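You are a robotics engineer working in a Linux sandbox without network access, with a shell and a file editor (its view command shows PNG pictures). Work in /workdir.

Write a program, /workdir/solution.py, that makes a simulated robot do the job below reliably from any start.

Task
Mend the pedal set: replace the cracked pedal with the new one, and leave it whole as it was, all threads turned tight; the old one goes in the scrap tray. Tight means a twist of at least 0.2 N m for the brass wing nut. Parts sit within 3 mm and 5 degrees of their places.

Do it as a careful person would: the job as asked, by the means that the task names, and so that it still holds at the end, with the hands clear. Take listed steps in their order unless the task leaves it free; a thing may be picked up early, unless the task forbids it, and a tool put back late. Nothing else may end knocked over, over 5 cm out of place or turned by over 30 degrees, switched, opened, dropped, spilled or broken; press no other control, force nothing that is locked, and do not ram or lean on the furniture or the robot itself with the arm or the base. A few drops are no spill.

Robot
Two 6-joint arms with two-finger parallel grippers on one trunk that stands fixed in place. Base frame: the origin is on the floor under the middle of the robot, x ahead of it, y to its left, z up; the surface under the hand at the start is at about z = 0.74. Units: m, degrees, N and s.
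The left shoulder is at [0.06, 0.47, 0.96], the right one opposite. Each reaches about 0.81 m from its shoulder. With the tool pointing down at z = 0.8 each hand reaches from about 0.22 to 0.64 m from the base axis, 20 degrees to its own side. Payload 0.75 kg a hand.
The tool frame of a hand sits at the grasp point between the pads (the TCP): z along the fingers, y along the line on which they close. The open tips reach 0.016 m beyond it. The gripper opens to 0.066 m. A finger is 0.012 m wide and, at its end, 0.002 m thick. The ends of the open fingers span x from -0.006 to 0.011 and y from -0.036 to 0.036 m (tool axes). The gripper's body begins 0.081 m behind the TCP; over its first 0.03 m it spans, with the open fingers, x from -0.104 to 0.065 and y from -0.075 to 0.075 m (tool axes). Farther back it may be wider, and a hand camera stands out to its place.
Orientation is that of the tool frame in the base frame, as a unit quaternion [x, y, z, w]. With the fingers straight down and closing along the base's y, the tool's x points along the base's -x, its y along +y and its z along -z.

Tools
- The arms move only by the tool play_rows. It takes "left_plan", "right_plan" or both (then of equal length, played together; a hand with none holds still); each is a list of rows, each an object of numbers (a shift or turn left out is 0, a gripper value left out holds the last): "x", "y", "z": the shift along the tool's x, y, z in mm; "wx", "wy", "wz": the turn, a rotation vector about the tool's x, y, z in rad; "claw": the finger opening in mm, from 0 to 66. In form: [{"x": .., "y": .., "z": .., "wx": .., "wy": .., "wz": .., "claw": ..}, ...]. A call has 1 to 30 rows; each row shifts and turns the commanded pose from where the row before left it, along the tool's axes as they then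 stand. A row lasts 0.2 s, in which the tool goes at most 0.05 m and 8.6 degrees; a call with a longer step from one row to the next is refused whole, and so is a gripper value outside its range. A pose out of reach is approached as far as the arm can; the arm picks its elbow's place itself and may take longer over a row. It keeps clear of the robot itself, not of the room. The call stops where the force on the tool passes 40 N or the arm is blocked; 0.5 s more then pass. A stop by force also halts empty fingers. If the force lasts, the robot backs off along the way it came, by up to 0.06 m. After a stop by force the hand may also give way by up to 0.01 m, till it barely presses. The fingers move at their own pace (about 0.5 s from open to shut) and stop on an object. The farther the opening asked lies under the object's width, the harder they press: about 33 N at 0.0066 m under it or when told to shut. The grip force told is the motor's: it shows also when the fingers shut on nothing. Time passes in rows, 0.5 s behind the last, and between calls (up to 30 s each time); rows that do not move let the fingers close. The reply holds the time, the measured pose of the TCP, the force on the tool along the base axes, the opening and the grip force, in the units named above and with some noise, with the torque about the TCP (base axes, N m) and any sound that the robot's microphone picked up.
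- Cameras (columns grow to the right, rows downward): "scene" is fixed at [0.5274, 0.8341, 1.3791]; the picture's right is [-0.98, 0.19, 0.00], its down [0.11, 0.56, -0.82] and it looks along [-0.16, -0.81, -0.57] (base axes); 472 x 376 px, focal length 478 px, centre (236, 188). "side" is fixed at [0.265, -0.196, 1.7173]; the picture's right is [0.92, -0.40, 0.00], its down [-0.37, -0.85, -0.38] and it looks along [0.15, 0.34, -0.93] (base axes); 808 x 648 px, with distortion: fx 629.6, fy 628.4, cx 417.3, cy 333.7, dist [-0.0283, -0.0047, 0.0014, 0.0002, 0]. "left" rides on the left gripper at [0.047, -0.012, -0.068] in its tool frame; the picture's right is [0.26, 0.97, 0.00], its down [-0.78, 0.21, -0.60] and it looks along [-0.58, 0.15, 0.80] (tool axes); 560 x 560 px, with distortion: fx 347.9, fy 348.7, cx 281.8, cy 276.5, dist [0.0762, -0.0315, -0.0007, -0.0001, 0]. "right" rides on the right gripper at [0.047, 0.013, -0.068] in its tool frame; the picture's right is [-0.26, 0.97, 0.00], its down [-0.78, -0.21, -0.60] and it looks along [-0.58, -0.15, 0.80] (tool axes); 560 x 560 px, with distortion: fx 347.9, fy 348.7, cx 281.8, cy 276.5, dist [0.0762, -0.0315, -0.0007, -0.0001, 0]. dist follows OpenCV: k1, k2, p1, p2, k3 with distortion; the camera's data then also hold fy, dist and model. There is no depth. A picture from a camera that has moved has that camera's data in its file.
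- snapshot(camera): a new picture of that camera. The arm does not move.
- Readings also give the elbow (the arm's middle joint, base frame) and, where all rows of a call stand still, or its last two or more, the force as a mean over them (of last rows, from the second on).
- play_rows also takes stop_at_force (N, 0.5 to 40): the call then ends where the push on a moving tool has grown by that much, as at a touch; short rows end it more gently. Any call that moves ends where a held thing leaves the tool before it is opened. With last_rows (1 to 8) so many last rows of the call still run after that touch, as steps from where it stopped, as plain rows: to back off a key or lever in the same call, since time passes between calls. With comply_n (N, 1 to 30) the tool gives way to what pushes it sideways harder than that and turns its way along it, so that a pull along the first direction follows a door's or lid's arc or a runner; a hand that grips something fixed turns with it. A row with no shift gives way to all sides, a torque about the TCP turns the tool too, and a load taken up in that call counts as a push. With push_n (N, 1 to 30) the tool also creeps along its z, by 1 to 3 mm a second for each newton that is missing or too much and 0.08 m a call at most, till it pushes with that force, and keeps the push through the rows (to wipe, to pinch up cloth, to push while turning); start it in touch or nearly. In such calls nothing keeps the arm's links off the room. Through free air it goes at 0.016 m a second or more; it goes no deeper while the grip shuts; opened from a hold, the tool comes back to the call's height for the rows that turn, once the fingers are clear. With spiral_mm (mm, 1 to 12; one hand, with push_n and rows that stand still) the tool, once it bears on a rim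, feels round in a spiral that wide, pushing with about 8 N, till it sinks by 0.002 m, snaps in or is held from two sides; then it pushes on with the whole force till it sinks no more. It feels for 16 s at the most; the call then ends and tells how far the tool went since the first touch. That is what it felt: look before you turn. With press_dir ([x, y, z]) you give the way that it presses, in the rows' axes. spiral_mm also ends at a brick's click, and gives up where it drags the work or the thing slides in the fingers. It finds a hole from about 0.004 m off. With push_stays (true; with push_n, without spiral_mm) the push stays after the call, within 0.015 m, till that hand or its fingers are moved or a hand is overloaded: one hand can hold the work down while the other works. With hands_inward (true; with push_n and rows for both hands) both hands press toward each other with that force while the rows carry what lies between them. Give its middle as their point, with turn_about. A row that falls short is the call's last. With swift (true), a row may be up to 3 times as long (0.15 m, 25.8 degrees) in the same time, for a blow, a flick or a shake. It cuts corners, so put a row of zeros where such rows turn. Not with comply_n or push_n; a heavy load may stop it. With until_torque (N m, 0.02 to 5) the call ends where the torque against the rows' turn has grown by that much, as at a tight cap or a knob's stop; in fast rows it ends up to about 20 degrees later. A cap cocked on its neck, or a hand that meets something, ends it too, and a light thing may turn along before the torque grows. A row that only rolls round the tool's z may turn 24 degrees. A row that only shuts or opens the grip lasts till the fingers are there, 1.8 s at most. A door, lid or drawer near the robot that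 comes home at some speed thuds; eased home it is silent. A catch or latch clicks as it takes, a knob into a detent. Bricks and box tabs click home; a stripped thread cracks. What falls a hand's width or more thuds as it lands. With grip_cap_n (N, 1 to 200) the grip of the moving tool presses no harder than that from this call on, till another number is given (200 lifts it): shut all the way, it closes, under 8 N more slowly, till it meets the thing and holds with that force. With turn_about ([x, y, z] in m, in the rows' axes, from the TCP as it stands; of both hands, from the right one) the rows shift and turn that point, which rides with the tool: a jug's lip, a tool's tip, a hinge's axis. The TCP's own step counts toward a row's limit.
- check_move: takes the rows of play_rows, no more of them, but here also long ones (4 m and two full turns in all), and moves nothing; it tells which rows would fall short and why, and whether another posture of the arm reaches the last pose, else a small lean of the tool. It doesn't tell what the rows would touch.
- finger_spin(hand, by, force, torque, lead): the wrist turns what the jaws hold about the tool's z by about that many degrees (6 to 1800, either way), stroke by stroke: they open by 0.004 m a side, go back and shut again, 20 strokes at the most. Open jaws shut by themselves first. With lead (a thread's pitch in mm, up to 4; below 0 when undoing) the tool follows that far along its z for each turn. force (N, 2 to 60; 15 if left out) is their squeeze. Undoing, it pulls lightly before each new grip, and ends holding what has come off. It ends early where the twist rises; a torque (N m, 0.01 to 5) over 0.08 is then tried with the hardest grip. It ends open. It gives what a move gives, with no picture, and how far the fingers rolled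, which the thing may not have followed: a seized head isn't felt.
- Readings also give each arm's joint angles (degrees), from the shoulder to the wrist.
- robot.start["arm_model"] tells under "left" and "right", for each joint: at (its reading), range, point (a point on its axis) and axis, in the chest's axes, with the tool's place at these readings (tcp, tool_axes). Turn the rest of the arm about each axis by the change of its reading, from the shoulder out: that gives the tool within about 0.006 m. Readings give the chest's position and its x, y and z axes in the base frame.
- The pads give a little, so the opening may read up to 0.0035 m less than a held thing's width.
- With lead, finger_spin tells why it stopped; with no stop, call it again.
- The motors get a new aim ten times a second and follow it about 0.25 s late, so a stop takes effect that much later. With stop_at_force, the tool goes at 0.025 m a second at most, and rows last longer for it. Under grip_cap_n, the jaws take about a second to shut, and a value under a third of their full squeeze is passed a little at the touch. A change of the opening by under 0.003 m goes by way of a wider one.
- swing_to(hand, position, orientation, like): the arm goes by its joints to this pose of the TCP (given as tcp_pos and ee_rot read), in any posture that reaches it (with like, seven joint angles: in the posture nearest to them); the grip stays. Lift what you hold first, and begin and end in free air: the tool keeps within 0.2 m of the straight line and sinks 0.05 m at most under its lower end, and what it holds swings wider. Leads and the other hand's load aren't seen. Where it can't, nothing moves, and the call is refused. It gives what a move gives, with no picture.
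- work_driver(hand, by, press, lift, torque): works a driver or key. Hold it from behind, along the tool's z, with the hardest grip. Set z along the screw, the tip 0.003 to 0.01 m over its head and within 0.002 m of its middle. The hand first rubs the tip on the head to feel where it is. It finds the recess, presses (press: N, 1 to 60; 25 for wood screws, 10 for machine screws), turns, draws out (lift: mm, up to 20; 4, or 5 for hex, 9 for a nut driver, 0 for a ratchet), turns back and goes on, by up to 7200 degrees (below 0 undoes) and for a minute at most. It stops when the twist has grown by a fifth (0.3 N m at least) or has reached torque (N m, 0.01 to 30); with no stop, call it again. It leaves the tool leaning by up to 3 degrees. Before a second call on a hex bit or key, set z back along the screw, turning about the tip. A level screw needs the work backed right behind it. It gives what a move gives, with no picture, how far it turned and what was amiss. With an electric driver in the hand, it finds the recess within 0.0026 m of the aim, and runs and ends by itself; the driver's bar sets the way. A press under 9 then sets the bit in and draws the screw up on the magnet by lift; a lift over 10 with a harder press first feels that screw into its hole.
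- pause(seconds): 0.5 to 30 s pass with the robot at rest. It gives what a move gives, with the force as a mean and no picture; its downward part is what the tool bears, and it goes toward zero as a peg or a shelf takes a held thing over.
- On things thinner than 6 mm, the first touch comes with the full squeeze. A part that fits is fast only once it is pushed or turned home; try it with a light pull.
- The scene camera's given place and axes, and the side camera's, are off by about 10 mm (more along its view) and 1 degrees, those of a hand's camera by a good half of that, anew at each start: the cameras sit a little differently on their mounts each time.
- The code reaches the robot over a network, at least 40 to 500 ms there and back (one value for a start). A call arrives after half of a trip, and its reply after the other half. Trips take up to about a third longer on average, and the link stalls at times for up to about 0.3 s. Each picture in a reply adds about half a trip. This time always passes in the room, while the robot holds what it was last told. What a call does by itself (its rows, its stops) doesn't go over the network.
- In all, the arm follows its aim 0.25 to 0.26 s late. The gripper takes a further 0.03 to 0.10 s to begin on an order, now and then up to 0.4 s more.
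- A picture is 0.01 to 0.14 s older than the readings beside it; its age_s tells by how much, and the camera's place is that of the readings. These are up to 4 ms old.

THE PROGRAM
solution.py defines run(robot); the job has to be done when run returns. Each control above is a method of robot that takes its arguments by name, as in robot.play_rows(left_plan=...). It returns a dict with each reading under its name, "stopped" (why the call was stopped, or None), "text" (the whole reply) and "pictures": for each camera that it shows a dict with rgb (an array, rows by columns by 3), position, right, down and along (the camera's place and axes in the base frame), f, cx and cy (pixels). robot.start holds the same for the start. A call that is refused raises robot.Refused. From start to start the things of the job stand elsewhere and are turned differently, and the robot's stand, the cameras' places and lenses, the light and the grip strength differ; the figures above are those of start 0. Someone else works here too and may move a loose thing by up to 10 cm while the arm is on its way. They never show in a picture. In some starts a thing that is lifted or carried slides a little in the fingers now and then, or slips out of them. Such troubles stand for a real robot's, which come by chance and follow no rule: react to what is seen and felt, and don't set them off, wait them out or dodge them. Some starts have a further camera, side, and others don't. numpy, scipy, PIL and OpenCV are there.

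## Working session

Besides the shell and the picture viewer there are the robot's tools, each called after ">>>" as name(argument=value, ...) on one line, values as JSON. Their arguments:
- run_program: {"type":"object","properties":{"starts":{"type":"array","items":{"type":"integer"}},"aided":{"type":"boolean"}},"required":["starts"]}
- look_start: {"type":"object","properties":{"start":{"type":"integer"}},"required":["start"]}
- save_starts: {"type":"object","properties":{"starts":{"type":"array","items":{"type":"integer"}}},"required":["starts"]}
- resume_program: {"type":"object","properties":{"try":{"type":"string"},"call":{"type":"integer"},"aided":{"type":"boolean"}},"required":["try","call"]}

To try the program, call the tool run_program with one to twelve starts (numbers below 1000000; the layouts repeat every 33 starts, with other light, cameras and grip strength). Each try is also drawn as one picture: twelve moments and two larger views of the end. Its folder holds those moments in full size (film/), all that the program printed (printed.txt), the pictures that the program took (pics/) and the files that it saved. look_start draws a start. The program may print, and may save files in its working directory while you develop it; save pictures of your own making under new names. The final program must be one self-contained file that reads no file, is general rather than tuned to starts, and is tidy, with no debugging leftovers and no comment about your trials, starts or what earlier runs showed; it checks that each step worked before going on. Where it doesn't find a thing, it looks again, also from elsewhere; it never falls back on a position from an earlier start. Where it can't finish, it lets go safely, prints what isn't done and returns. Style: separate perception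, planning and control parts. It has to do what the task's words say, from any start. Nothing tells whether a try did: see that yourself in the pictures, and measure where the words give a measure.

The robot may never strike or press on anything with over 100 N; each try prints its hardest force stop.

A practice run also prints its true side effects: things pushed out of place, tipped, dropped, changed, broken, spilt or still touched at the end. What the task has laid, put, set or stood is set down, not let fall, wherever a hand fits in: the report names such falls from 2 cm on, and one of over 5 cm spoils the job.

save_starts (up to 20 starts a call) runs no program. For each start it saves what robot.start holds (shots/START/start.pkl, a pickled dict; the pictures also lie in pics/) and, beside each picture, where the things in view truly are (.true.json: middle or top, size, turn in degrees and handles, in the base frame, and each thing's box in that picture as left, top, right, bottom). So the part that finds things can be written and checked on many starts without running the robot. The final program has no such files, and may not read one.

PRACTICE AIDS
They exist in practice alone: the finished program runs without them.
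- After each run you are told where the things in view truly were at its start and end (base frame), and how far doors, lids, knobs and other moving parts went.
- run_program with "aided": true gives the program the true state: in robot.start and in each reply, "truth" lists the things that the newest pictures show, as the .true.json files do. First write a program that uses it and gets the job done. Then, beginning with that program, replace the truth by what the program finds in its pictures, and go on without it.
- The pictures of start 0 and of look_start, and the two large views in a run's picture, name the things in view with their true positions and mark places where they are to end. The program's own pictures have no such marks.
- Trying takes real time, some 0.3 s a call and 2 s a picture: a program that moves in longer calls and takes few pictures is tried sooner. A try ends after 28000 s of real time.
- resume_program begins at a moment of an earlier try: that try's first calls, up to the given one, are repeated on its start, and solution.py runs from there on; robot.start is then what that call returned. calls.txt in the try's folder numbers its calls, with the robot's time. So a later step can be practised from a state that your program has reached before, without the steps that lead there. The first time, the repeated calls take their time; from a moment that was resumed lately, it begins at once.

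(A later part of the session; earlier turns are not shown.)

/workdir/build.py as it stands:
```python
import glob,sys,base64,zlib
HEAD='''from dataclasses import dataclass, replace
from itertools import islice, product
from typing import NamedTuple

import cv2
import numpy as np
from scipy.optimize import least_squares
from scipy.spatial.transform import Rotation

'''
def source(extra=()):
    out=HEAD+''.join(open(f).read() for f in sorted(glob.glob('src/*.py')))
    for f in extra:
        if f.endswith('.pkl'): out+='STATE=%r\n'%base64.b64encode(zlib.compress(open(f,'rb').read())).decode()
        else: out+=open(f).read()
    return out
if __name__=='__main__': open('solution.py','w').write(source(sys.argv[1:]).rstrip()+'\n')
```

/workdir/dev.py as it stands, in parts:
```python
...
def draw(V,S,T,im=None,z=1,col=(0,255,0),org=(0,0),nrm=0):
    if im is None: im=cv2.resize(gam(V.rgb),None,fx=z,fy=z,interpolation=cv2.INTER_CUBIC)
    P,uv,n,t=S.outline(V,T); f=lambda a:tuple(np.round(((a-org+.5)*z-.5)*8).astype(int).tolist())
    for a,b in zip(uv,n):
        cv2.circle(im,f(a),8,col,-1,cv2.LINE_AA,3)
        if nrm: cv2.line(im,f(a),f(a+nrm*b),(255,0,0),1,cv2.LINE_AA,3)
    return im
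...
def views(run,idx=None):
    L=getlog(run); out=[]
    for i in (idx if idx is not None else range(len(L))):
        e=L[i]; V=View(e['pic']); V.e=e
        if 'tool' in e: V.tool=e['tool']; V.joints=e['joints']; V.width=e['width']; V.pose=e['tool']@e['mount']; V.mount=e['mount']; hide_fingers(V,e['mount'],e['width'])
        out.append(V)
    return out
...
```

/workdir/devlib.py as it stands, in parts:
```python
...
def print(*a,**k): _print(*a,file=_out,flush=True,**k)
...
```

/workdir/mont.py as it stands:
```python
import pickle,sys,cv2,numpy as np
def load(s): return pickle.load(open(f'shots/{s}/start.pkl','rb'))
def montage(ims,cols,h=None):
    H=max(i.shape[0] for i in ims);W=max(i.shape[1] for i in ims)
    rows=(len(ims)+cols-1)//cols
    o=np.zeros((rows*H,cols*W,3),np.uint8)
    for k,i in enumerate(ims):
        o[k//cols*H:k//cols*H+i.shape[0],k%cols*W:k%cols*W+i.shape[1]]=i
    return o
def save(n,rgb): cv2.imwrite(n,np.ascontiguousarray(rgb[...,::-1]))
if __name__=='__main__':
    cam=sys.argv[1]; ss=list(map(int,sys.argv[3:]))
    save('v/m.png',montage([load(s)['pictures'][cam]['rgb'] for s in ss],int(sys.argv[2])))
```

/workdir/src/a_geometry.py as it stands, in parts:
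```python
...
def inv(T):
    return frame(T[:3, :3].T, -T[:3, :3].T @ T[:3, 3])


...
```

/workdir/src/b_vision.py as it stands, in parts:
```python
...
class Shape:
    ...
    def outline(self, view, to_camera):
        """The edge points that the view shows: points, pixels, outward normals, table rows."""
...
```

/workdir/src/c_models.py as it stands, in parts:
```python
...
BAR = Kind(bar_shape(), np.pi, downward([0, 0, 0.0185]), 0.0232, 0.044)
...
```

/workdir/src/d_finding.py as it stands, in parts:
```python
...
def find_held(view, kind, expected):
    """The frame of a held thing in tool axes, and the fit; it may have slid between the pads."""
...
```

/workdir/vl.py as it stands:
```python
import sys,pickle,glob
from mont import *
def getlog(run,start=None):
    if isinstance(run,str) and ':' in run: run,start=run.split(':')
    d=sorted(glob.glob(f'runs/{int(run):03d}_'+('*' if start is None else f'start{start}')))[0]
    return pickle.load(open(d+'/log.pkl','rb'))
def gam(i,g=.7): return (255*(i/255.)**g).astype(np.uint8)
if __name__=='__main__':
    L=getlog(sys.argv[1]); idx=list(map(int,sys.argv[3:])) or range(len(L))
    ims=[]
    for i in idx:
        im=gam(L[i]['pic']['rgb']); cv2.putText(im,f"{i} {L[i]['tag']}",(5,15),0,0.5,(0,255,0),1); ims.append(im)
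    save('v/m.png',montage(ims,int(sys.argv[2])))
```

>>> run_program(starts=[0,1,24])

```text
start 0: the program ran to its end; ended at 1509 s after 946 calls; force stops 0; side effects: none; picture: runs/027_start0/film.png
truly, at the start (base frame, m): pedal housing middle [0.452, 0.285, 0.783], turned -80.0 degrees; left pedal middle [0.411, 0.345, 0.779], turned -80.0 degrees; middle pedal middle [0.423, 0.28, 0.779], turned -80.0 degrees; new pedal middle [0.591, 0.002, 0.75], turned 20.0 degrees; housing cover middle [0.452, 0.285, 0.815], turned -80.0 degrees; brass wing nut middle [0.454, 0.379, 0.822], turned -80.0 degrees; brass wing nut middle [0.487, 0.198, 0.822], turned -80.0 degrees; cracked pedal middle [0.435, 0.215, 0.779], turned -80.0 degrees; brass scrap top [0.427, -0.202, 0.744], turned -90.0 degrees; felt hammer head middle [0.339, 0.565, 0.779], turned -90.0 degrees; felt hammer head middle [0.339, 0.597, 0.779], turned -90.0 degrees; hammer rest rail middle [0.432, 0.492, 0.748], turned -1.0 degrees; felt hammer head middle [0.339, 0.629, 0.779], turned -90.0 degrees; felt hammer head middle [0.339, 0.661, 0.779], turned -90.0 degrees; head rack middle [0.335, 0.645, 0.761], turned -90.0 degrees; felt hammer head middle [0.339, 0.693, 0.779], turned -90.0 degrees
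truly, at the end (base frame, m): pedal housing middle [0.452, 0.286, 0.783], turned -80.0 degrees; left pedal middle [0.411, 0.347, 0.779], turned -80.0 degrees; middle pedal middle [0.423, 0.281, 0.779], turned -80.0 degrees; new pedal middle [0.435, 0.215, 0.779], turned -80.0 degrees; housing cover middle [0.452, 0.287, 0.815], turned -80.0 degrees; brass wing nut middle [0.454, 0.38, 0.822], turned -158.0 degrees; brass wing nut middle [0.486, 0.199, 0.822], turned -63.0 degrees; cracked pedal middle [0.429, -0.202, 0.754], turned -90.0 degrees; brass scrap top [0.427, -0.202, 0.744], turned -90.0 degrees; felt hammer head middle [0.339, 0.565, 0.779], turned -90.0 degrees; felt hammer head middle [0.339, 0.597, 0.779], turned -90.0 degrees; white mailer left front ear middle [0.268, -0.464, 0.741], turned to -0.0 degrees (shut 90.0, open 0.0); white mailer left outer wall middle [0.355, -0.457, 0.741], turned to -0.0 degrees (shut 90.0, open 0.0); felt hammer head middle [0.339, 0.629, 0.779], turned -90.0 degrees; white mailer left wall top middle [0.355, -0.425, 0.741], turned to 0.0 degrees (shut 90.0, open 0.0); white mailer front wall middle [0.267, -0.58, 0.741], turned to 0.0 degrees (shut 90.0, open 0.0)
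truly, parts that move: white mailer left front ear turns from 90 (shut) to 0 (open) degrees: -0 at the start, -0 to -0 on the way, -0 at the end; white mailer left outer wall turns from 90 (shut) to 0 (open) degrees: -0 at the start, -0 to -0 on the way, -0 at the end; white mailer left wall top turns from 90 (shut) to 0 (open) degrees: 0 at the start, 0 to 0 on the way, 0 at the end; white mailer left inner wall turns from 90 (shut) to 0 (open) degrees: 0 at the start, 0 to 0 on the way, 0 at the end; white mailer front wall turns from 90 (shut) to 0 (open) degrees: 0 at the start, 0 to 0 on the way, 0 at the end; white mailer left back ear turns from 90 (shut) to 0 (open) degrees: 0 at the start, 0 to 0 on the way, 0 at the end
done 946 t 1509

start 1: the program ran to its end; ended at 1600 s after 1013 calls; force stops 0; side effects: none; picture: runs/027_start1/film.png
truly, at the start (base frame, m): pedal housing middle [0.46, 0.134, 0.783], turned -148.0 degrees; left pedal middle [0.5, 0.195, 0.779], turned -148.0 degrees; middle pedal middle [0.444, 0.159, 0.779], turned -148.0 degrees; new pedal middle [0.476, -0.07, 0.75], turned 73.0 degrees; housing cover middle [0.46, 0.134, 0.815], turned -148.0 degrees; brass wing nut middle [0.547, 0.168, 0.822], turned -148.0 degrees; brass wing nut middle [0.392, 0.07, 0.822], turned -148.0 degrees; cracked pedal middle [0.388, 0.124, 0.779], turned -148.0 degrees; brass scrap top [0.427, -0.202, 0.744], turned -90.0 degrees; scrap tray middle [0.427, -0.202, 0.754], turned -90.0 degrees; hammer rest rail middle [0.432, 0.492, 0.748], turned -1.0 degrees; felt hammer head middle [0.339, 0.565, 0.779], turned -90.0 degrees; felt hammer head middle [0.339, 0.597, 0.779], turned -90.0 degrees; white mailer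 left inner wall middle [0.355, -0.393, 0.741], turned to 0.0 degrees (shut 90.0, open 0.0); felt hammer head middle [0.339, 0.629, 0.779], turned -90.0 degrees; white mailer left wall top middle [0.355, -0.425, 0.741], turned to 0.0 degrees (shut 90.0, open 0.0)
truly, at the end (base frame, m): pedal housing middle [0.46, 0.135, 0.783], turned -141.0 degrees; left pedal middle [0.493, 0.201, 0.779], turned -141.0 degrees; middle pedal middle [0.441, 0.159, 0.779], turned -141.0 degrees; new pedal middle [0.39, 0.117, 0.779], turned -141.0 degrees; housing cover middle [0.459, 0.134, 0.815], turned -141.0 degrees; brass wing nut middle [0.543, 0.179, 0.822], turned -21.0 degrees; brass wing nut middle [0.399, 0.063, 0.822], turned -100.0 degrees; cracked pedal middle [0.427, -0.202, 0.754], turned -89.0 degrees; brass scrap top [0.427, -0.202, 0.744], turned -90.0 degrees; white mailer left front ear middle [0.268, -0.464, 0.741], turned to -0.0 degrees (shut 90.0, open 0.0); white mailer left outer wall middle [0.355, -0.457, 0.741], turned to -0.0 degrees (shut 90.0, open 0.0); white mailer left wall top middle [0.355, -0.425, 0.741], turned to 0.0 degrees (shut 90.0, open 0.0); white mailer left inner wall middle [0.355, -0.393, 0.741], turned to 0.0 degrees (shut 90.0, open 0.0); white mailer front wall middle [0.267, -0.58, 0.741], turned to 0.0 degrees (shut 90.0, open 0.0); hammer rest rail middle [0.432, 0.492, 0.748], turned -1.0 degrees; white mailer middle [0.355, -0.58, 0.741], turned -90.0 degrees
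truly, parts that move: white mailer left inner wall turns from 90 (shut) to 0 (open) degrees: 0 at the start, 0 to 0 on the way, 0 at the end; white mailer left wall top turns from 90 (shut) to 0 (open) degrees: 0 at the start, 0 to 0 on the way, 0 at the end; white mailer left front ear turns from 90 (shut) to 0 (open) degrees: -0 at the start, -0 to -0 on the way, -0 at the end; white mailer left outer wall turns from 90 (shut) to 0 (open) degrees: -0 at the start, -0 to -0 on the way, -0 at the end; white mailer front wall turns from 90 (shut) to 0 (open) degrees: 0 at the start, 0 to 0 on the way, 0 at the end; white mailer left back ear turns from 90 (shut) to 0 (open) degrees: 0 at the start, 0 to 0 on the way, 0 at the end
done 1013 t 1600

start 24: the program ran to its end; ended at 844 s after 554 calls; force stops 0; side effects: cracked pedal is still touched; picture: runs/027_start24/film.png
truly, at the start (base frame, m): pedal housing middle [0.438, 0.034, 0.783], turned -84.0 degrees; left pedal middle [0.402, 0.097, 0.779], turned -84.0 degrees; middle pedal middle [0.409, 0.031, 0.779], turned -84.0 degrees; new pedal middle [0.612, -0.03, 0.75], turned 11.0 degrees; housing cover middle [0.439, 0.034, 0.815], turned -84.0 degrees; brass wing nut middle [0.447, 0.128, 0.822], turned -84.0 degrees; brass wing nut middle [0.466, -0.055, 0.822], turned -84.0 degrees; cracked pedal middle [0.416, -0.035, 0.779], turned -84.0 degrees; brass scrap top [0.477, -0.252, 0.744], turned -90.0 degrees; scrap tray middle [0.477, -0.252, 0.754], turned -90.0 degrees; white mailer left inner wall middle [0.405, -0.443, 0.741], turned to 0.0 degrees (shut 90.0, open 0.0); white mailer left wall top middle [0.405, -0.475, 0.741], turned to 0.0 degrees (shut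 90.0, open 0.0)
truly, at the end (base frame, m): pedal housing middle [0.35, 0.026, 0.783], turned -89.0 degrees; left pedal middle [0.319, 0.092, 0.779], turned -89.0 degrees; middle pedal middle [0.32, 0.026, 0.779], turned -89.0 degrees; new pedal middle [0.426, -0.155, 0.75], turned 101.0 degrees; keeper bar middle [0.378, 0.361, 0.746], turned 1.0 degrees; housing cover middle [0.405, 0.248, 0.759], turned 0.0 degrees; brass wing nut middle [0.323, 0.417, 0.749], turned -90.0 degrees; brass wing nut middle [0.29, -0.235, 0.749], turned 2.0 degrees; cracked pedal middle [0.307, 0.114, 0.972], turned 113.0 degrees; brass scrap top [0.477, -0.252, 0.744], turned -90.0 degrees; felt hammer head middle [0.388, 0.515, 0.779], turned -90.0 degrees; felt hammer head middle [0.388, 0.547, 0.779], turned -90.0 degrees; felt hammer head middle [0.388, 0.579, 0.779], turned -90.0 degrees; felt hammer head middle [0.388, 0.611, 0.779], turned -90.0 degrees; head rack middle [0.384, 0.595, 0.761], turned -90.0 degrees; felt hammer head middle [0.388, 0.643, 0.779], turned -90.0 degrees
truly, parts that move: white mailer left inner wall turns from 90 (shut) to 0 (open) degrees: 0 at the start, 0 to 0 on the way, 0 at the end; white mailer left wall top turns from 90 (shut) to 0 (open) degrees: 0 at the start, 0 to 0 on the way, 0 at the end; white mailer left front ear turns from 90 (shut) to 0 (open) degrees: -0 at the start, -0 to -0 on the way, -0 at the end; white mailer left outer wall turns from 90 (shut) to 0 (open) degrees: -0 at the start, -0 to -0 on the way, -0 at the end; white mailer front wall turns from 90 (shut) to 0 (open) degrees: 0 at the start, 0 to 0 on the way, 0 at the end; white mailer left back ear turns from 90 (shut) to 0 (open) degrees: 0 at the start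, 0 to 0 on the way, 0 at the end
FAILED scrap_pedal 552 Stuck('the tray is not to be found')
```

```bash
cd /workdir; grep -v "^     at\|^   down" runs/027_start0/trace.txt | cut -c1-200 | head -190
```

```text
== survey call 0 t 0 cpu 2
 seek housing False (array([454.64, 284.99]), '-80.1', '0.75')
 seek housing True (array([450.95, 285.56]), '-80.2', '0.83')
  offsets 6 [ 0.   -0.06 -0.18  4.23 -0.01 -1.2 ] [-0.    0.02 -0.31  4.34  0.08 -1.26] [0.01 0.06 0.08 0.04 0.05 0.09] [0.91 0.88 0.94 0.98 0.94 0.89]
 seek tray False (array([ 421.95, -208.31]), '0.0', '0.81')
 seek tray True (array([ 424.15, -210.66]), '-0.0', '1.00')
  offsets 6 [ 0.    0.01 -0.09 -0.27 -2.36 -0.14] [ 0.    0.22 -0.26 -0.4  -2.38 -0.1 ] [0.01 0.08 0.11 0.06 0.07 0.14] [0.93 0.95 0.95 0.67 0.99 1.  ]
 seek new pedal True (array([585.69,  27.04]), '19.8', '1.00')
 seek new pedal True (array([585.71,  26.94]), '19.8', '1.00')
 seek new pedal True (array([565.18,  13.45]), '18.1', '0.99')
  first joints [-1.99  0.49] [13.69  8.99  2.49] [-0.35 -0.14 -0.3 ]
CHECKPOINT 1 call 43
== arrange call 43 t 87 cpu 15
 draw left [ 0.06  0.   -0.   -0.   -0.35  0.  ] [0.46 0.01] 0.08858925444754588
  recheck new pedal [1.35 1.4  8.11]
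  reach new pedal [-1.41 -0.43 -3.2   3.71 -0.79  1.06]
  slid new pedal [-1.02 -0.33 -0.48 -0.44 -0.15  1.02] [ 0.8 -1.4  1.3] 0.0158
 seek new pedal True (array([459.3 ,  10.49]), '0.0', '0.99')
 stage to [ 0.48 -0.1 ] -90.0 [-0.    0.   -0.    0.27 -0.    3.13]
 seek new pedal True (array([534.61,  45.76]), '-6.2', '0.83')
 seek new pedal True (array([532.35,  45.12]), '-5.1', '1.00')
again: the new pedal was not where it had been
 draw left [ 0.06 -0.   -0.   -0.27  0.    3.13] [0.45 0.03] -5.059408152119588
  recheck new pedal [-0.24  0.34  2.79]
  reach new pedal [-0.26  0.1   0.93  6.23  3.81 -1.55]
  slid new pedal [ 0.86  0.01  0.86 -5.67 -3.07 -0.07] [ 12.7 -10.8  -0.9] 0.0157
 seek new pedal True (array([450.58,  24.47]), '-5.1', '0.91')
 stage to [ 0.48 -0.1 ] -90.0 [-0.    0.   -0.    0.27 -0.    3.13]
  recheck new pedal [ 1.03 -3.42  7.58]
  reach new pedal [ 0.36  0.05 -0.76 -2.82  0.11  0.88]
  held new pedal share 0.87 n 58 [ -5.18  -0.69   5.1   30.22 -22.86   9.63]
  held new pedal share 0.96 n 64 [ 0.04 -0.1   0.44 -4.33 -2.53  1.89]
  lay new pedal [-0.77  0.22 -0.45  4.42 -0.36  1.2 ] [ 0.8  1.3 -0.4]
 seek new pedal True (array([475.65, -97.78]), '-89.8', '1.00')
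 route gap 0.024 14
  track share 0.95 n 106 [ 0.16 -0.03  1.36] [0.32 0.33 1.47]
  reach housing [-0.26  0.85 -0.25 -2.26  0.22 -1.81]
  slid housing [ 0.94  0.98  1.44  3.52 -0.97 -3.46] [ -5.4   7.7 -20. ] 0.042
 seek housing True (array([356.2 ,  75.95]), '-89.8', '0.92')
 housing off [0.85 1.54 0.   1.55 1.54 0.  ]
 seek housing True (array([356.78,  78.47]), '-89.7', '0.60')
  offsets 6 [ 0.49  0.17 -0.33 -0.46 -2.51 -0.04] [ 0.49  0.1  -0.25 -0.49 -2.34  0.06] [0.01 0.08 0.13 0.04 0.06 0.09] [0.9  0.92 0.93 0.93 0.91 0.91]
CHECKPOINT 2 call 174
== choose_spots call 174 t 280 cpu 30
 seek housing True (array([356.01,  76.01]), '-89.8', '0.86')
 spot cover [0.4  0.29] 0.0
 spot bar [0.38 0.4 ] 0.0
 spot left nut [0.48 0.18] 0.0
 spot right nut [ 0.29 -0.11] -90.0
CHECKPOINT 3 call 184
== take_off_leftnut call 184 t 309 cpu 32
  track share 0.66 n 46 [ 2.31 -0.17  0.63] [0.41 0.42 1.83]
  reach left nut [ 0.2   0.21  0.68  4.01 -1.09 -2.31]
  pull [0.2  0.59 7.28] [-0.7 -0.3 -5.6]
  held left nut share 0.87 n 40 [ -0.46  -0.13   1.61  -4.99 -11.05 -23.56]
  held left nut share 1.00 n 45 [ 0.22 -0.43 -0.94 -8.71 14.56 -2.65]
  lay left nut [ 0.16 -1.4  -0.01 -3.57 -2.77  8.56] [-4.8  4.7  5. ]
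CHECKPOINT 4 call 310
== take_off_rightnut call 310 t 484 cpu 33
  track share 1.00 n 42 [-4.32  1.44 -1.52] [0.39 0.42 2.44]
  reach right nut [-0.34  0.21 -0.44  2.72 -0.91  0.71]
  pull [-0.1   0.58  5.08] [ 0.6 -0.8 -6.5]
  held right nut share 0.80 n 51 [ -0.77   0.03   0.84  -5.98  26.69 -16.81]
  held right nut share 0.81 n 51 [ -0.24  -0.04   0.4  -13.56  -2.32   9.5 ]
  lay right nut [-1.48  0.84 -0.19  2.25  8.45 -2.04] [1.2 0.1 5.9]
CHECKPOINT 5 call 423
== take_off_cover call 423 t 655 cpu 34
  track share 0.88 n 99 [ 2.38 -1.1  11.85] [0.33 0.34 1.66]
  reach cover [ 0.18  1.28 -0.9  -0.43 -2.06 -3.71]
  held cover share 0.64 n 61 [ -0.45  -0.14   1.97  -4.8  -25.44  -8.43]
  held cover share 0.93 n 89 [ 0.07  0.06  0.49  3.33 39.16  4.88]
  lay cover [ 0.26 -0.64  0.38 -2.71 -3.25 -3.22] [-3.5  1.8  0.3]
CHECKPOINT 6 call 447
== take_off_bar call 447 t 688 cpu 35
  track share 0.72 n 170 [-2.66  0.34 -0.38] [0.35 0.35 1.36]
  reach bar [-0.85  0.23 -0.37 -0.13  0.    1.53]
  held bar share 0.98 n 84 [-3.01 -0.05  2.96  0.73 10.06 -0.2 ]
  held bar share 0.99 n 85 [-0.35  0.04  1.76  0.17  3.42  0.66]
  lay bar [ 1.12 -0.06  0.31 -0.03 -0.81 -4.22] [-5.9  0.5  2.1]
CHECKPOINT 7 call 470
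== scrap_pedal call 470 t 715 cpu 35
 seek tray True (array([ 433.47, -200.14]), '0.4', '0.98')
 seek housing True (array([356.63,  77.62]), '-89.7', '0.72')
  track share 0.84 n 96 [ 0.82  1.18 -1.23] [0.34 0.35 1.4 ]
  reach old pedal [-0.41 -0.16  0.67  1.49 -1.2  -1.79]
  held old pedal share 0.73 n 54 [ 0.61  0.09 -0.21  2.82 -3.96  2.16]
  held old pedal share 0.43 n 32 [-0.02  0.16 -0.04  6.2  -0.86  0.57]
  track share 0.87 n 26 [-4.37  0.15 -7.06] [7.75 0.4  2.11]
  held old pedal share 0.61 n 45 [ 0.13  0.02  1.11  0.97 -6.61 -1.93]
  held old pedal share 0.46 n 34 [-0.12 -0.1  -2.02 -0.32  4.07 -0.08]
 seek tray True (array([ 435.85, -199.92]), '0.5', '0.59')
  held old pedal share 0.45 n 33 [ 0.09  0.01  1.1   5.07  4.69 -0.61]
  lay old pedal [-0.03  1.27  0.75  0.46  2.79 -4.41] [-8.1 -7.2  3.7]
CHECKPOINT 8 call 512
== put_in_newpedal call 512 t 769 cpu 37
 seek housing True (array([358.34,  77.41]), '-89.8', '0.87')
 seek new pedal True (array([478.54, -98.01]), '-90.0', '1.00')
  recheck new pedal [ 0.88 -1.43  1.61]
  reach new pedal [-0.19  0.18  0.41 -0.18 -0.88 -2.09]
  held new pedal share 0.66 n 49 [  0.36  -0.3    0.47  13.88 -17.     2.86]
  held new pedal share 0.81 n 59 [  0.35   0.35  -1.56 -17.79   9.97  -2.09]
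  aim track share 0.82 n 71 [ 0.65 -0.76 -0.67] [0.34 0.34 1.37]
   above [ 0.7  -0.53  5.53  1.62 -2.24  1.14]
   above [-1.4   2.64  6.5   5.6   7.76 -2.65]
  held new pedal share 0.57 n 42 [  0.19  -0.18   0.42   0.11 -12.25   6.71]
   home [ 1.24 -0.95  0.93  1.23 -0.44 -0.6 ]
CHECKPOINT 9 call 550
== put_in_bar call 550 t 816 cpu 39
 seek housing True (array([356.64,  76.  ]), '-89.4', '0.71')
 seek bar True (array([382.29, 403.13]), '-0.2', '1.00')
  recheck bar [1.55 0.42 1.96]
  reach bar [ 0.1  -0.09  0.23  1.53 -0.63  2.28]
  held bar share 0.93 n 78 [-0.82 -0.04 -0.35 -1.77 -0.9   1.06]
  held bar share 0.95 n 80 [ 0.48 -0.05 -0.31 -0.98  0.44  0.19]
  aim track share 0.82 n 59 [-0.   -0.17  0.58] [0.35 0.36 1.57]
   above [-0.4  -0.68  5.08 -2.75 -2.98 -1.28]
  held bar share 0.92 n 77 [ 0.02  0.   -0.09  3.62 15.1   0.24]
   home [ 1.05  0.86 39.2   1.75  0.88 37.31]
  held bar share 0.90 n 76 [-0.16  0.03  0.02  0.19  0.38 -0.41]
  aim track share 0.70 n 49 [ 0.01 -0.13 -0.51] [0.34 0.35 1.53]
   above [-0.35  0.39  1.87 -0.09  1.6   0.39]
  held bar share 0.99 n 83 [ 0.31  0.   -0.07  1.06  4.74  0.43]
   home [-0.9   0.31 -1.95 -0.72  0.31 -2.73]
CHECKPOINT 10 call 595
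== put_in_cover call 595 t 874 cpu 41
 seek housing True (array([356.64,  75.39]), '-89.5', '0.91')
 seek cover True (array([398.62, 290.64]), '-0.3', '0.96')
  recheck cover [0.17 0.38 1.95]
  reach cover [ 0.37  0.59 -0.06 -0.89  3.11  1.16]
  held cover share 0.93 n 90 [-0.18 -0.08  0.56 -5.94 -8.93 -1.5 ]
  held cover share 0.96 n 93 [ 0.06 -0.03 -0.12  1.52 -1.46  0.65]
   above [-1.87 -1.02  2.45 -5.02  6.73 -0.89]
  held cover share 0.87 n 84 [-0.    0.01 -0.    0.13  0.82  0.04]
   home [-1.11  1.49 -0.5  -0.15  1.5  -1.48]
CHECKPOINT 11 call 628
== fasten_leftnut call 628 t 912 cpu 43
 seek housing True (array([355.77,  76.09]), '-89.5', '0.93')
 seek left nut True (array([477.87, 180.76]), '-179.0', '1.00')
  recheck left nut [0.7  0.11 5.46]
  reach left nut [-0.3  -0.08 -0.68  3.4  -4.86  2.  ]
  held left nut share 0.88 n 56 [ -0.06  -0.27   0.25 -11.49  16.08  -7.02]
  held left nut share 0.82 n 53 [-0.06 -0.08 -0.33 -6.02  9.03 -0.72]
  aim track share 0.90 n 27 [ 0.35 -0.85  3.32] [0.4  0.44 2.27]
   above [-1.55  0.52  2.72  1.76  1.6  -2.19]
  held left nut share 0.80 n 52 [ -0.8    0.34   1.73   7.01 -11.33   6.13]
   home [ 0.68  0.11 -0.93]
  [737] stopped in row 6 (left hand): the torque grew by the amount asked; the commanded pose is now the measured one
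  tight 0.15 [0.18 0.2  0.27 0.26 0.24 0.25 0.29 0.33 0.39 0.34 0.44 0.43 0.48] 53 0.0124
  strokes 13 [-2.16 -2.75 21.36]
CHECKPOINT 12 call 752
== fasten_rightnut call 752 t 1178 cpu 46
 seek housing True (array([354.73,  79.94]), '-89.0', '0.61')
 seek right nut True (array([ 285.48, -108.77]), '89.3', '1.00')
  recheck right nut [-0.69 -0.04  6.69]
  reach right nut [ 2.9   0.05  1.26  0.95 12.51 -2.02]
  held right nut share 0.56 n 32 [-1.62  0.01 -0.1  -0.61 42.86 86.8 ]
  held right nut share 0.93 n 37 [  1.22   0.32  -0.46  -1.32 -59.05 251.83]
  aim track share 0.92 n 67 [ 0.98  0.69 -0.31] [0.37 0.38 1.41]
   above [ 0.46 -0.26  3.29 -2.31  0.08  0.18]
  held right nut share 0.95 n 40 [ 0.28  0.08 -0.11  1.27 -8.87  4.31]
   home [-0.16 -0.94  0.06]
  [880] stopped in row 8 (right hand): the torque grew by the amount asked; the commanded pose is now the measured one
  tight 0.15 [0.25 0.26 0.32 0.34 0.37 0.4  0.49 0.44] 55 0.013
  strokes 12 [ 0.3  -3.64 21.84]
CHECKPOINT 13 call 890
== restore call 890 t 1440 cpu 48
 seek housing True (array([351.92,  77.05]), '-89.7', '0.56')
 route gap 0.0615752 14
  track share 0.95 n 105 [ 0.45  0.15 -1.16] [0.33 0.34 1.57]
  reach housing [ 0.05 -0.04 -0.72  0.65 -3.29 -0.12]
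  slid housing [  5.92   4.8   -1.74  -7.03   0.93 -14.34] [-4.1  4.9 26.6] 0.0416
 seek housing True (array([459.03, 292.46]), '-78.3', '0.92')
 housing off [2.29 5.98 0.   4.11 6.35 0.  ]
 route gap 0.056 3
  track share 0.94 n 103 [ 0.22 -0.23  3.3 ] [0.32 0.33 1.48]
  reach housing [ 0.85  0.15  0.43 -1.53 -1.38 -0.05]
  slid housing [ 1.43 -0.36  0.23 -2.81  3.15  2.07] [13.3  2.1 -0.5] 0.0417
 seek housing True (array([454.94, 287.77]), '-79.1', '0.89')
 housing off [-0.49  1.56  0.   -1.28  1.4   0.  ]
CHECKPOINT 14 call 945
```

View /workdir/runs/027_start0/film.png

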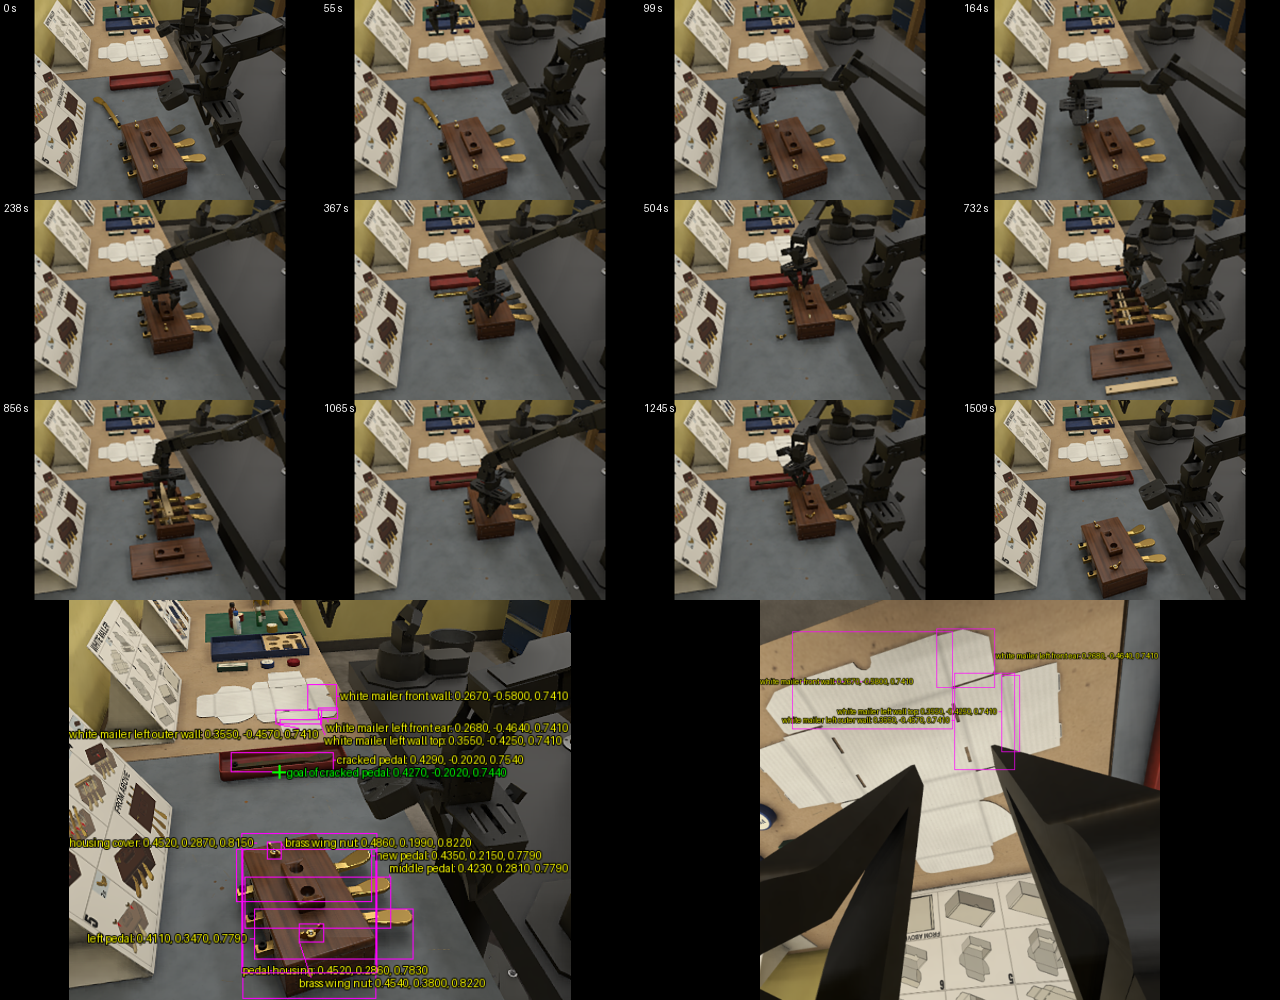

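```bash
cd /workdir && sed -n '/== restore/,$p' runs/027_start1/trace.txt | cut -c1-160; grep -n "again\|stopped\|tight\|strokes\|pull\|home\|first j" runs/027_start1/trace.txt | cut -c1-200; echo; sed -n '/== scrap/,$p' runs/027_start24/trace.txt | cut -c1-160 | head -32;  grep -n "again\|stopped\|pull\|first j" runs/027_start24/trace.txt | cut -c1-200; python3 - <<'EOF'
from vl import *
L=getlog('27:24'); print([(i,e['tag']) for i,e in enumerate(L) if e['tag'].startswith('scrap')])
EOF
```

```text
== restore call 944 t 1520 cpu 47
 seek housing True (array([353.42,  68.65]), '-96.4', '0.52')
 route gap 0.0327876 15
  track share 0.95 n 106 [-0.12  0.11 -0.45] [0.32 0.33 1.5 ]
  reach housing [ 0.07  0.55  0.44 -1.54 -1.62 -2.17]
  slid housing [ 1.19  0.32 -0.59 -1.29 -0.55  0.87] [ 13.7 -15.3  -4.8] 0.0439
 seek housing True (array([462.61, 130.18]), '-140.4', '0.90')
 housing off [ -6.8    9.24   0.     7.84 -11.12   0.  ]
 route gap 0.032 4
  track share 0.93 n 103 [-0.07 -0.15  1.27] [0.32 0.33 1.48]
  reach housing [-0.32 -0.62 -0.14  2.57  1.77 -0.69]
  slid housing [ 1.22 -0.15 -0.19 -2.67 -3.02 -2.97] [-5.4  4.4 -0.3] 0.0436
 seek housing True (array([462.45, 130.41]), '-140.3', '0.90')
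 housing off [ -7.01   9.54   0.     7.73 -10.94   0.  ]
 route gap 0.032 4
  track share 0.94 n 104 [ 0.02 -0.17  0.63] [0.32 0.33 1.47]
  reach housing [-0.14  0.17  0.06  1.4  -0.76 -0.51]
  slid housing [ 0.84 -1.19  0.11  6.45  1.72 11.05] [-10.2   8.1   2.1] 0.0434
 seek housing True (array([461.49, 131.55]), '-141.5', '0.90')
 housing off [-6.77  9.19  0.    5.56 -8.32  0.  ]
CHECKPOINT 14 call 1011
9:  first joints [0.71 0.68] [-1.18 -6.74 -1.57] [ 0.    0.38 -0.45]
38:  pull [-1.28  0.65  7.18] [ 0.9 -0.9 -4.7]
46:  pull [0.18 0.28 7.01] [-0.3  1.2 -4.9]
96:   home [0.34 0.46 1.15 0.36 0.64 1.75]
110:   home [ 0.57 -1.59 39.96  1.75 -1.7  36.66]
120:   home [-1.08  5.1  -3.05  0.37  5.    2.32]
130:   home [-0.89  4.82 -1.3   0.66  4.65 -3.83]
133:again: the bar does not go in
148:   home [-0.78  4.5  -3.04  0.47  4.37 -0.8 ]
155:   home [ 1.16  0.32 32.89  4.4   0.09 39.91]
167:   home [-0.64  5.3  -1.92 -0.76  5.32 -3.7 ]
170:again: the bar does not go in
185:   home [ 0.53  2.11 -1.33  0.33  2.14 -0.32]
201:   home [ 1.16  0.38 -0.24  0.83  0.43 -1.37]
240:   home [-0.41  1.5  -0.33]
241:  [805] stopped in row 4 (left hand): the torque grew by the amount asked; the commanded pose is now the measured one
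242:  tight 0.17 [0.13 0.1  0.14 0.17 0.17 0.15 0.22 0.2  0.22 0.22 0.29 0.33 0.3  0.29 0.29 0.31 0.41 0.41 0.46 0.46] 58 0.013
243:  strokes 12 [-2.69 -1.99 21.63]
257:   home [-0.04 -0.3   0.06]
258:  [933] stopped in row 7 (right hand): the torque grew by the amount asked; the commanded pose is now the measured one
259:  tight 0.14 [0.17 0.21 0.37 0.31 0.39 0.38 0.42 0.45 0.49] 54 0.0123
260:  strokes 12 [-1.6   0.95 22.21]

== scrap_pedal call 516 t 773 cpu 41
 seek tray True (array([ 472.94, -257.94]), '-0.8', '0.75')
 seek housing True (array([351.98,  23.66]), '-89.4', '0.62')
  track share 0.85 n 63 [-0.04 -1.32 -1.54] [0.34 0.34 1.49]
  reach old pedal [ 0.1  -0.25  0.2   0.17  4.05 -6.2 ]
  held old pedal share 0.70 n 40 [-0.46  0.27 -1.52  4.48 -7.06 -5.31]
  held old pedal share 0.33 n 18 [-0.    0.13  0.25 -0.87 -1.22 -0.73]
  track share 1.00 n 6 [ 0.09 -0.07  2.4 ] [9.98 0.42 7.04]
  held old pedal share 0.35 n 20 [ 0.03 -0.18  0.31  0.11 -2.48  1.63]
  held old pedal share 0.43 n 25 [ 0.03 -0.13  0.32  4.3  -3.02  0.59]
 seek tray True None
  held old pedal share 0.47 n 27 [ 0.02  0.08  0.35  4.98 -3.15  0.42]
  held old pedal share 0.31 n 17 [ 0.12 -0.2   1.37  5.82 -8.88 18.28]
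 seek tray False None
  held old pedal share 0.27 n 15 [ -0.36   0.11   0.24  -2.23  21.44 -10.26]
  held old pedal share 0.31 n 19 [  0.04  -0.25  -0.24   5.16 -21.79  -6.19]
 seek tray False None
  held old pedal share 0.41 n 28 [ -0.22  -0.43   0.79   6.58  12.6  -18.73]
  held old pedal share 0.34 n 24 [-0.51 -0.25  0.75  9.08 -0.82  1.49]
 seek tray False None
Traceback (most recent call last):
  File "solution.py", line 2087, in run
    J.attempt(step,*a); J.k+=1; checkpoint(R,J,str(J.k))
    ~~~~~~~~~^^^^^^^^^
  File "solution.py", line 1804, in attempt
    return step(*arguments)
  File "solution.py", line 1961, in scrap_pedal
    hands.still_there(arm, "tray")
    ~~~~~~~~~~~~~~~~~^^^^^^^^^^^^^
  File "solution.py", line 1496, in still_there
    pose = self.seek(arm, name)
  File "solution.py", line 1440, in seek
9:  first joints [-0.86 -1.26] [-1.81 13.58  2.21] [ 0.06 -0.47  0.86]
18:again: the housing has not got to its place
27:again: the new pedal was not where it had been
46:again: the housing has not got to its place
50:again: the fingers do not get round the housing
70:  pull [-0.02  0.5   8.95] [ 0.6 -1.2 -5.9]
78:  pull [-0.22 -0.38  3.31] [ 1.   2.2 -7. ]
79:  pull [0.41 0.62 9.96] [ 5.   5.5 -3.9]
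[(57, 'scrap_pedal'), (58, 'scrap_pedal'), (59, 'scrap_pedal'), (60, 'scrap_pedal'), (61, 'scrap_pedal'), (62, 'scrap_pedal'), (63, 'scrap_pedal'), (64, 'scrap_pedal'), (65, 'scrap_pedal'), (66, 'scrap_pedal'), (67, 'scrap_pedal'), (68, 'scrap_pedal'), (69, 'scrap_pedal'), (70, 'scrap_pedal'), (71, 'scrap_pedal')]
```

```bash
cd /workdir && sed -n '/== put_in_bar/,/== put_in_cover/p' runs/027_start1/trace.txt | cut -c1-130 | head -60; sed -n '/== arrange/,/== choose/p' runs/027_start24/trace.txt | cut -c1-150; python3 vl.py 27:24 3 59 60 61 62 63 64 && python3 -c "
import cv2; im=cv2.imread('v/m.png'); cv2.imwrite('v/m.png',cv2.resize(im,None,fx=.7,fy=.7,interpolation=cv2.INTER_AREA))"
```

```text
== put_in_bar call 479 t 717 cpu 33
 seek housing True (array([353.37,  66.05]), '-97.3', '0.76')
 seek bar True (array([387.19, 402.58]), '179.4', '1.00')
  recheck bar [-1.63 -1.12  3.97]
  reach bar [-0.6   0.32  0.47 -3.26 -4.12 -5.11]
  held bar share 0.95 n 81 [ -3.68   0.58   2.42 -15.5   -0.46  -9.48]
  held bar share 0.95 n 75 [  3.64   0.09  -0.29   8.62 -16.25  -5.89]
  aim track share 0.78 n 61 [-1.03  1.32  4.47] [0.34 0.35 1.63]
   above [-1.05 -0.91  2.91 -4.32  4.63  1.33]
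     at [ 0.62 -0.28 -4.38 -1.19 -0.89  1.14] [-1.1  0.8  6.2]
   down 37.7 [ 1.9 -1.  17.2]
  held bar share 0.90 n 74 [  0.69  -0.11  -0.64   5.79 -25.4    6.35]
   home [ 0.57 -1.59 39.96  1.75 -1.7  36.66]
  held bar share 0.94 n 77 [-0.14  0.13  0.36  0.47 -4.38 -1.32]
  aim track share 0.74 n 52 [ 0.21 -0.22 -0.09] [0.34 0.35 1.63]
   above [-1.61 -1.02  0.41 -7.65  6.08 -0.7 ]
     at [-1.02 -0.81 -4.64  1.19 -1.99  2.07] [ 2.7 -1.   3.3]
   down 25.7 [1.3 0.9 3.9]
   down 15.1 [ 0.9 -0.4  3.5]
   down 5.2 [ 1.6 -0.3  3.4]
   down -0.0 [1.4 1.1 5.8]
  held bar share 0.92 n 78 [-4.37  0.01  0.21 -5.65 33.86  5.4 ]
   home [-1.08  5.1  -3.05  0.37  5.    2.32]
  held bar share 0.98 n 79 [  4.2   -0.01  -0.12   5.94 -20.63  -8.04]
  aim track share 0.73 n 58 [-0.05 -0.22 -1.68] [0.34 0.35 1.67]
   above [ 2.41  2.15  5.9   9.81 -9.1   0.14]
     at [-2.13 -1.25 -4.9  -1.11  5.73 -1.76] [-2.9  2.3  2.2]
   down 26.9 [ 2.  -1.7  3.7]
   down 17.3 [ 1.  -1.   3.5]
   down 7.0 [ 1.6 -1.7  3.2]
   down -0.7 [-0.2 -1.9  5. ]
  held bar share 0.91 n 78 [-3.26 -0.05  1.82 -6.13 -8.29 11.35]
   home [-0.89  4.82 -1.3   0.66  4.65 -3.83]
  held bar share 0.93 n 80 [ 0.18 -0.05  0.17 -1.98 -1.21 -1.09]
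  lay bar [ 0.61 -0.51 -0.78  3.04  2.91 -1.05] [-2.2 -1.3  2.9]
again: the bar does not go in
 seek housing True (array([353.74,  66.14]), '-97.3', '0.76')
 seek bar True (array([382.56, 400.56]), '179.6', '1.00')
  recheck bar [-1.67 -1.72  4.35]
  reach bar [ 0.23  0.15  0.1  -3.16  1.87  1.65]
  held bar share 0.96 n 80 [ -3.43   0.53   1.94 -15.57  -4.1   -1.67]
  held bar share 0.96 n 77 [  3.46   0.08  -0.22   8.63 -15.94  -6.22]
  aim track share 0.74 n 59 [-0.91  0.64  4.79] [0.34 0.35 1.62]
   above [ 1.69  1.25  3.91  8.03 -8.17 -1.29]
     at [-2.34 -0.98 -5.78 -2.99  9.55 -2.86] [-3.6  4.8  3. ]
   down 27.7 [ 1.5 -0.6  4.1]
   down 17.2 [ 0.1 -0.8  3.3]
   down 7.2 [0.2 0.1 2.3]
   down -1.8 [ 0.7 -0.5  3.2]
  held bar share 0.93 n 77 [-3.52 -0.04  0.04 -5.59 18.62  7.92]
   home [-0.78  4.5  -3.04  0.47  4.37 -0.8 ]
  held bar share 0.97 n 78 [  3.52   0.06   0.07   6.43 -19.15  -7.91]
  aim track share 0.80 n 60 [ 0.25 -0.08  0.46] [0.34 0.35 1.62]
   above [-0.35  0.22  3.   -2.89  0.24 -1.72]
     at [-0.91  1.64 -3.29  1.07  1.72  8.08] [ 1.6 -0.9  5.5]
   down 34.4 [-0.6  2.7 10.6]
  held bar share 0.92 n 72 [-0.25 -0.57 -1.96  8.55 35.78 10.12]
   home [ 1.16  0.32 32.89  4.4   0.09 39.91]
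  held bar share 0.94 n 73 [ 0.1  -0.07 -0.13 -0.89  3.06  0.38]
  aim track share 0.87 n 53 [-0.11  0.16 -0.7 ] [0.34 0.35 1.65]
== arrange call 41 t 83 cpu 14
 route gap 0.0431504 7
  track share 0.92 n 102 [-0.01  0.16 -1.64] [0.32 0.34 1.52]
  reach housing [-1.17  0.6   0.52 -6.43 -6.04 -2.8 ]
  slid housing [ 7.56 12.46 -0.04 -5.47  2.48 18.95] [-6.6  1.6 -6.8] 0.0418
 seek housing True (array([342.52,  16.72]), '-90.9', '0.91')
 housing off [-10.97  -8.29   0.   -13.98  -8.27   0.  ]
again: the housing has not got to its place
 draw left [ 0.11  0.   -0.    0.   -0.52  0.  ] [ 0.52 -0.03] -8.849120208948337
  recheck new pedal [ 0.54  1.71 -1.4 ]
  reach new pedal [ 0.78  1.5  -0.03 -4.32 -0.64 -1.47]
  slid new pedal [ 0.58  0.6  -0.22  0.02  1.08 -1.81] [-11.5  10.5   7.2] 0.0158
 seek new pedal True (array([520.58, -30.91]), '-9.5', '1.00')
 stage to [ 0.48 -0.16] -100.0 [-0.    0.   -0.   -0.    0.17  0.  ]
 seek new pedal True (array([523.23,  34.21]), '-7.9', '0.73')
 seek new pedal True (array([523.61,  35.61]), '-7.9', '1.00')
again: the new pedal was not where it had been
 draw left [ 0.1 -0.   0.   0.   0.   0. ] [ 0.48 -0.  ] -7.911624982996681
  recheck new pedal [-0.46 -1.03 -1.53]
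  reach new pedal [-0.02  0.75 -0.21  0.99 -2.47  0.54]
  slid new pedal [-0.11 -0.13  0.56  1.05  0.74 -3.81] [ 16.7 -13.4  -2.6] 0.0158
 seek new pedal True (array([483.85,  -5.26]), '-7.9', '0.83')
 stage to [ 0.39 -0.17] 100.0 [-0.    0.   -0.    0.27 -0.    3.13]
  recheck new pedal [-0.42  1.13  3.18]
  reach new pedal [-0.33 -0.4   0.39  2.18  1.32  1.42]
  held new pedal share 0.79 n 61 [ -0.92  -0.22   1.08  24.1  -15.88   7.85]
  held new pedal share 0.68 n 53 [-0.89 -0.13  0.15  2.81 12.27 -6.96]
  lay new pedal [ 0.87 -1.58 -0.3  -2.88 -1.84  2.13] [-7.2 -5.7  0.2]
 seek new pedal True (array([ 394.56, -171.31]), '100.3', '1.00')
 route gap 0.048 3
  track share 0.86 n 95 [-0.49  0.11 -0.95] [0.33 0.34 1.59]
  reach housing [ 0.85  0.21 -0.03  1.48  4.68 -0.83]
  slid housing [  6.81  10.46  -0.07  -8.25   6.3  -21.82] [-6.9  9.6 -0.2] 0.0418
 seek housing True (array([366.46,  32.42]), '-87.7', '1.00')
 housing off [ 7.79  7.35  0.   15.13  7.5   0.  ]
again: the housing has not got to its place
 route gap 0.056 3
  track share 0.81 n 92 [ 0.66 -0.9  -1.33] [0.34 0.34 1.59]
  reach housing [ 2.35 -1.    3.3   1.58  8.12 -2.13]
again: the fingers do not get round the housing
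 route gap 0.056 3
  track share 0.82 n 93 [ 0.29 -0.12  0.22] [0.34 0.34 1.6 ]
  reach housing [  0.     0.46   0.64  -0.75  -0.37 -10.  ]
  slid housing [-4.02 -5.98 -0.03  8.23 -5.47 -4.9 ] [11.5 -8.7  0.3] 0.0419
 seek housing True (array([349.11,  21.56]), '-89.4', '0.92')
 housing off [-6.88 -3.45  0.   -4.89 -3.44  0.  ]
 seek housing True (array([350.04,  23.47]), '-89.9', '0.63')
  offsets 5 [-1.26 -0.1   0.36  0.91  1.78 -2.5 ] [-1.26  0.    0.2   0.93  1.84 -2.56] [0.01 0.07 0.11 0.04 0.06 0.09] [0.89 0.95 0.93 0.89 0.86 0.93
CHECKPOINT 2 call 216
== choose_spots call 216 t 335 cpu 34
```

View /workdir/v/m.png

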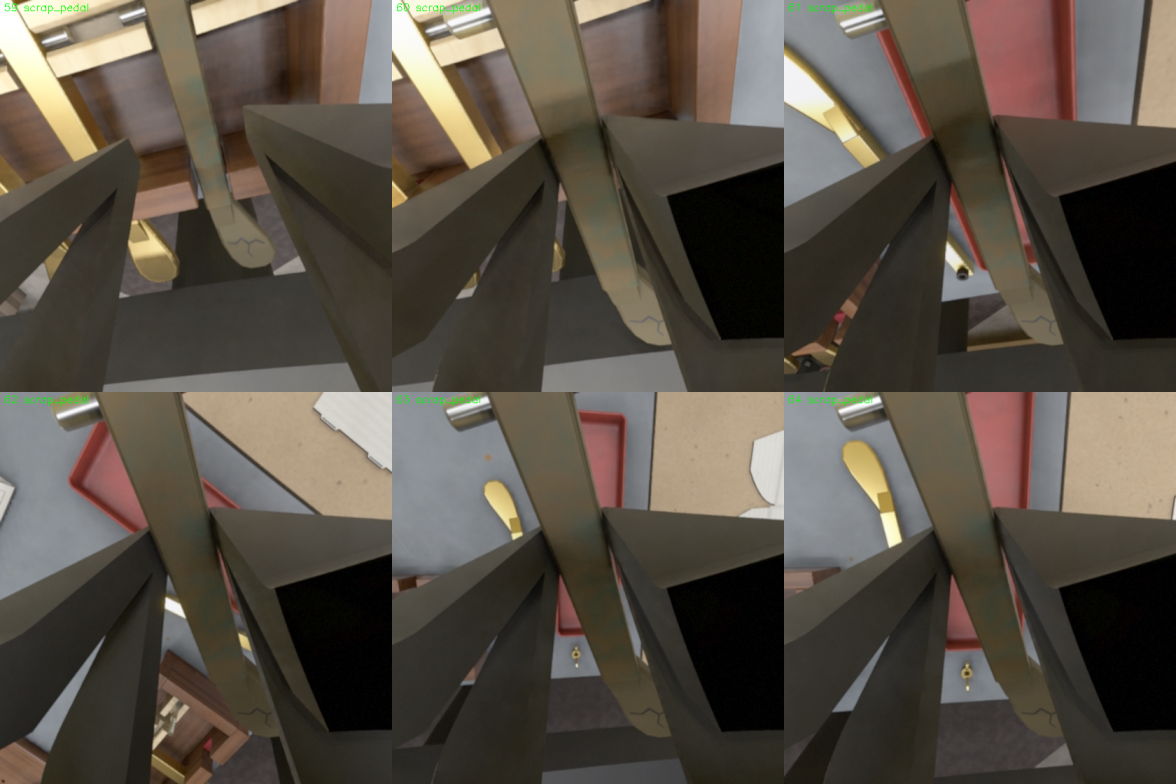

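```bash
cd /workdir && cat > t22.py <<'EOF'
from dev import *
L=getlog('27:1'); idx=[i for i,e in enumerate(L) if e['tag']=='put_in_bar' and abs(e['width']-.0232)<.003]; print(idx)
V=views('27:1',idx[:6]); ims=[]
for v in V:
    H,f=find_held(v,BAR,inv(BAR.grip)); print(f.share,f.count,f.x*1e3)
    z=3; o=np.array([330,400]); 
    uv=BAR.shape.outline(v,inv(v.mount)@H)[1]; c=uv[uv[:,1]>uv[:,1].max()-50].mean(0); o=np.round(c-65)
    im=cv2.warpAffine(gam(v.rgb),np.array([[z,0,(.5-o[0])*z-.5],[0,z,(.5-o[1])*z-.5]]),(390,390),flags=cv2.INTER_CUBIC); ims.append(draw(v,BAR.shape,inv(v.mount)@H,im,z,org=o))
ims+= [cv2.resize(draw(v,BAR.shape,inv(v.mount)@inv(BAR.grip)),(390,390),interpolation=cv2.INTER_AREA) for v in V[:2]]
save('v/m.png',montage(ims,4))
EOF
python3 t22.py
```

```text
[62, 63, 64, 65, 66, 67, 68, 69, 73, 74, 75, 76, 77, 78, 79, 80, 84, 85, 86]
0.9529411764705882 81 [ -3.154   0.569   1.842 -15.576  -0.429  -9.45 ]
0.9493670886075949 75 [  0.751   0.63    1.421  -5.881 -17.382 -15.477]
0.8987341772151899 71 [  1.3    -0.173  -0.993  -1.264 -24.091  -1.807]
0.8974358974358975 70 [ 0.535 -0.752 -2.815  7.44  -3.456  6.305]
0.9176470588235294 78 [ -2.801   0.463   1.175 -17.284 -11.934  -4.522]
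0.8933333333333333 67 [ 0.465 -0.767 -2.914 11.37  10.181  4.135]
```

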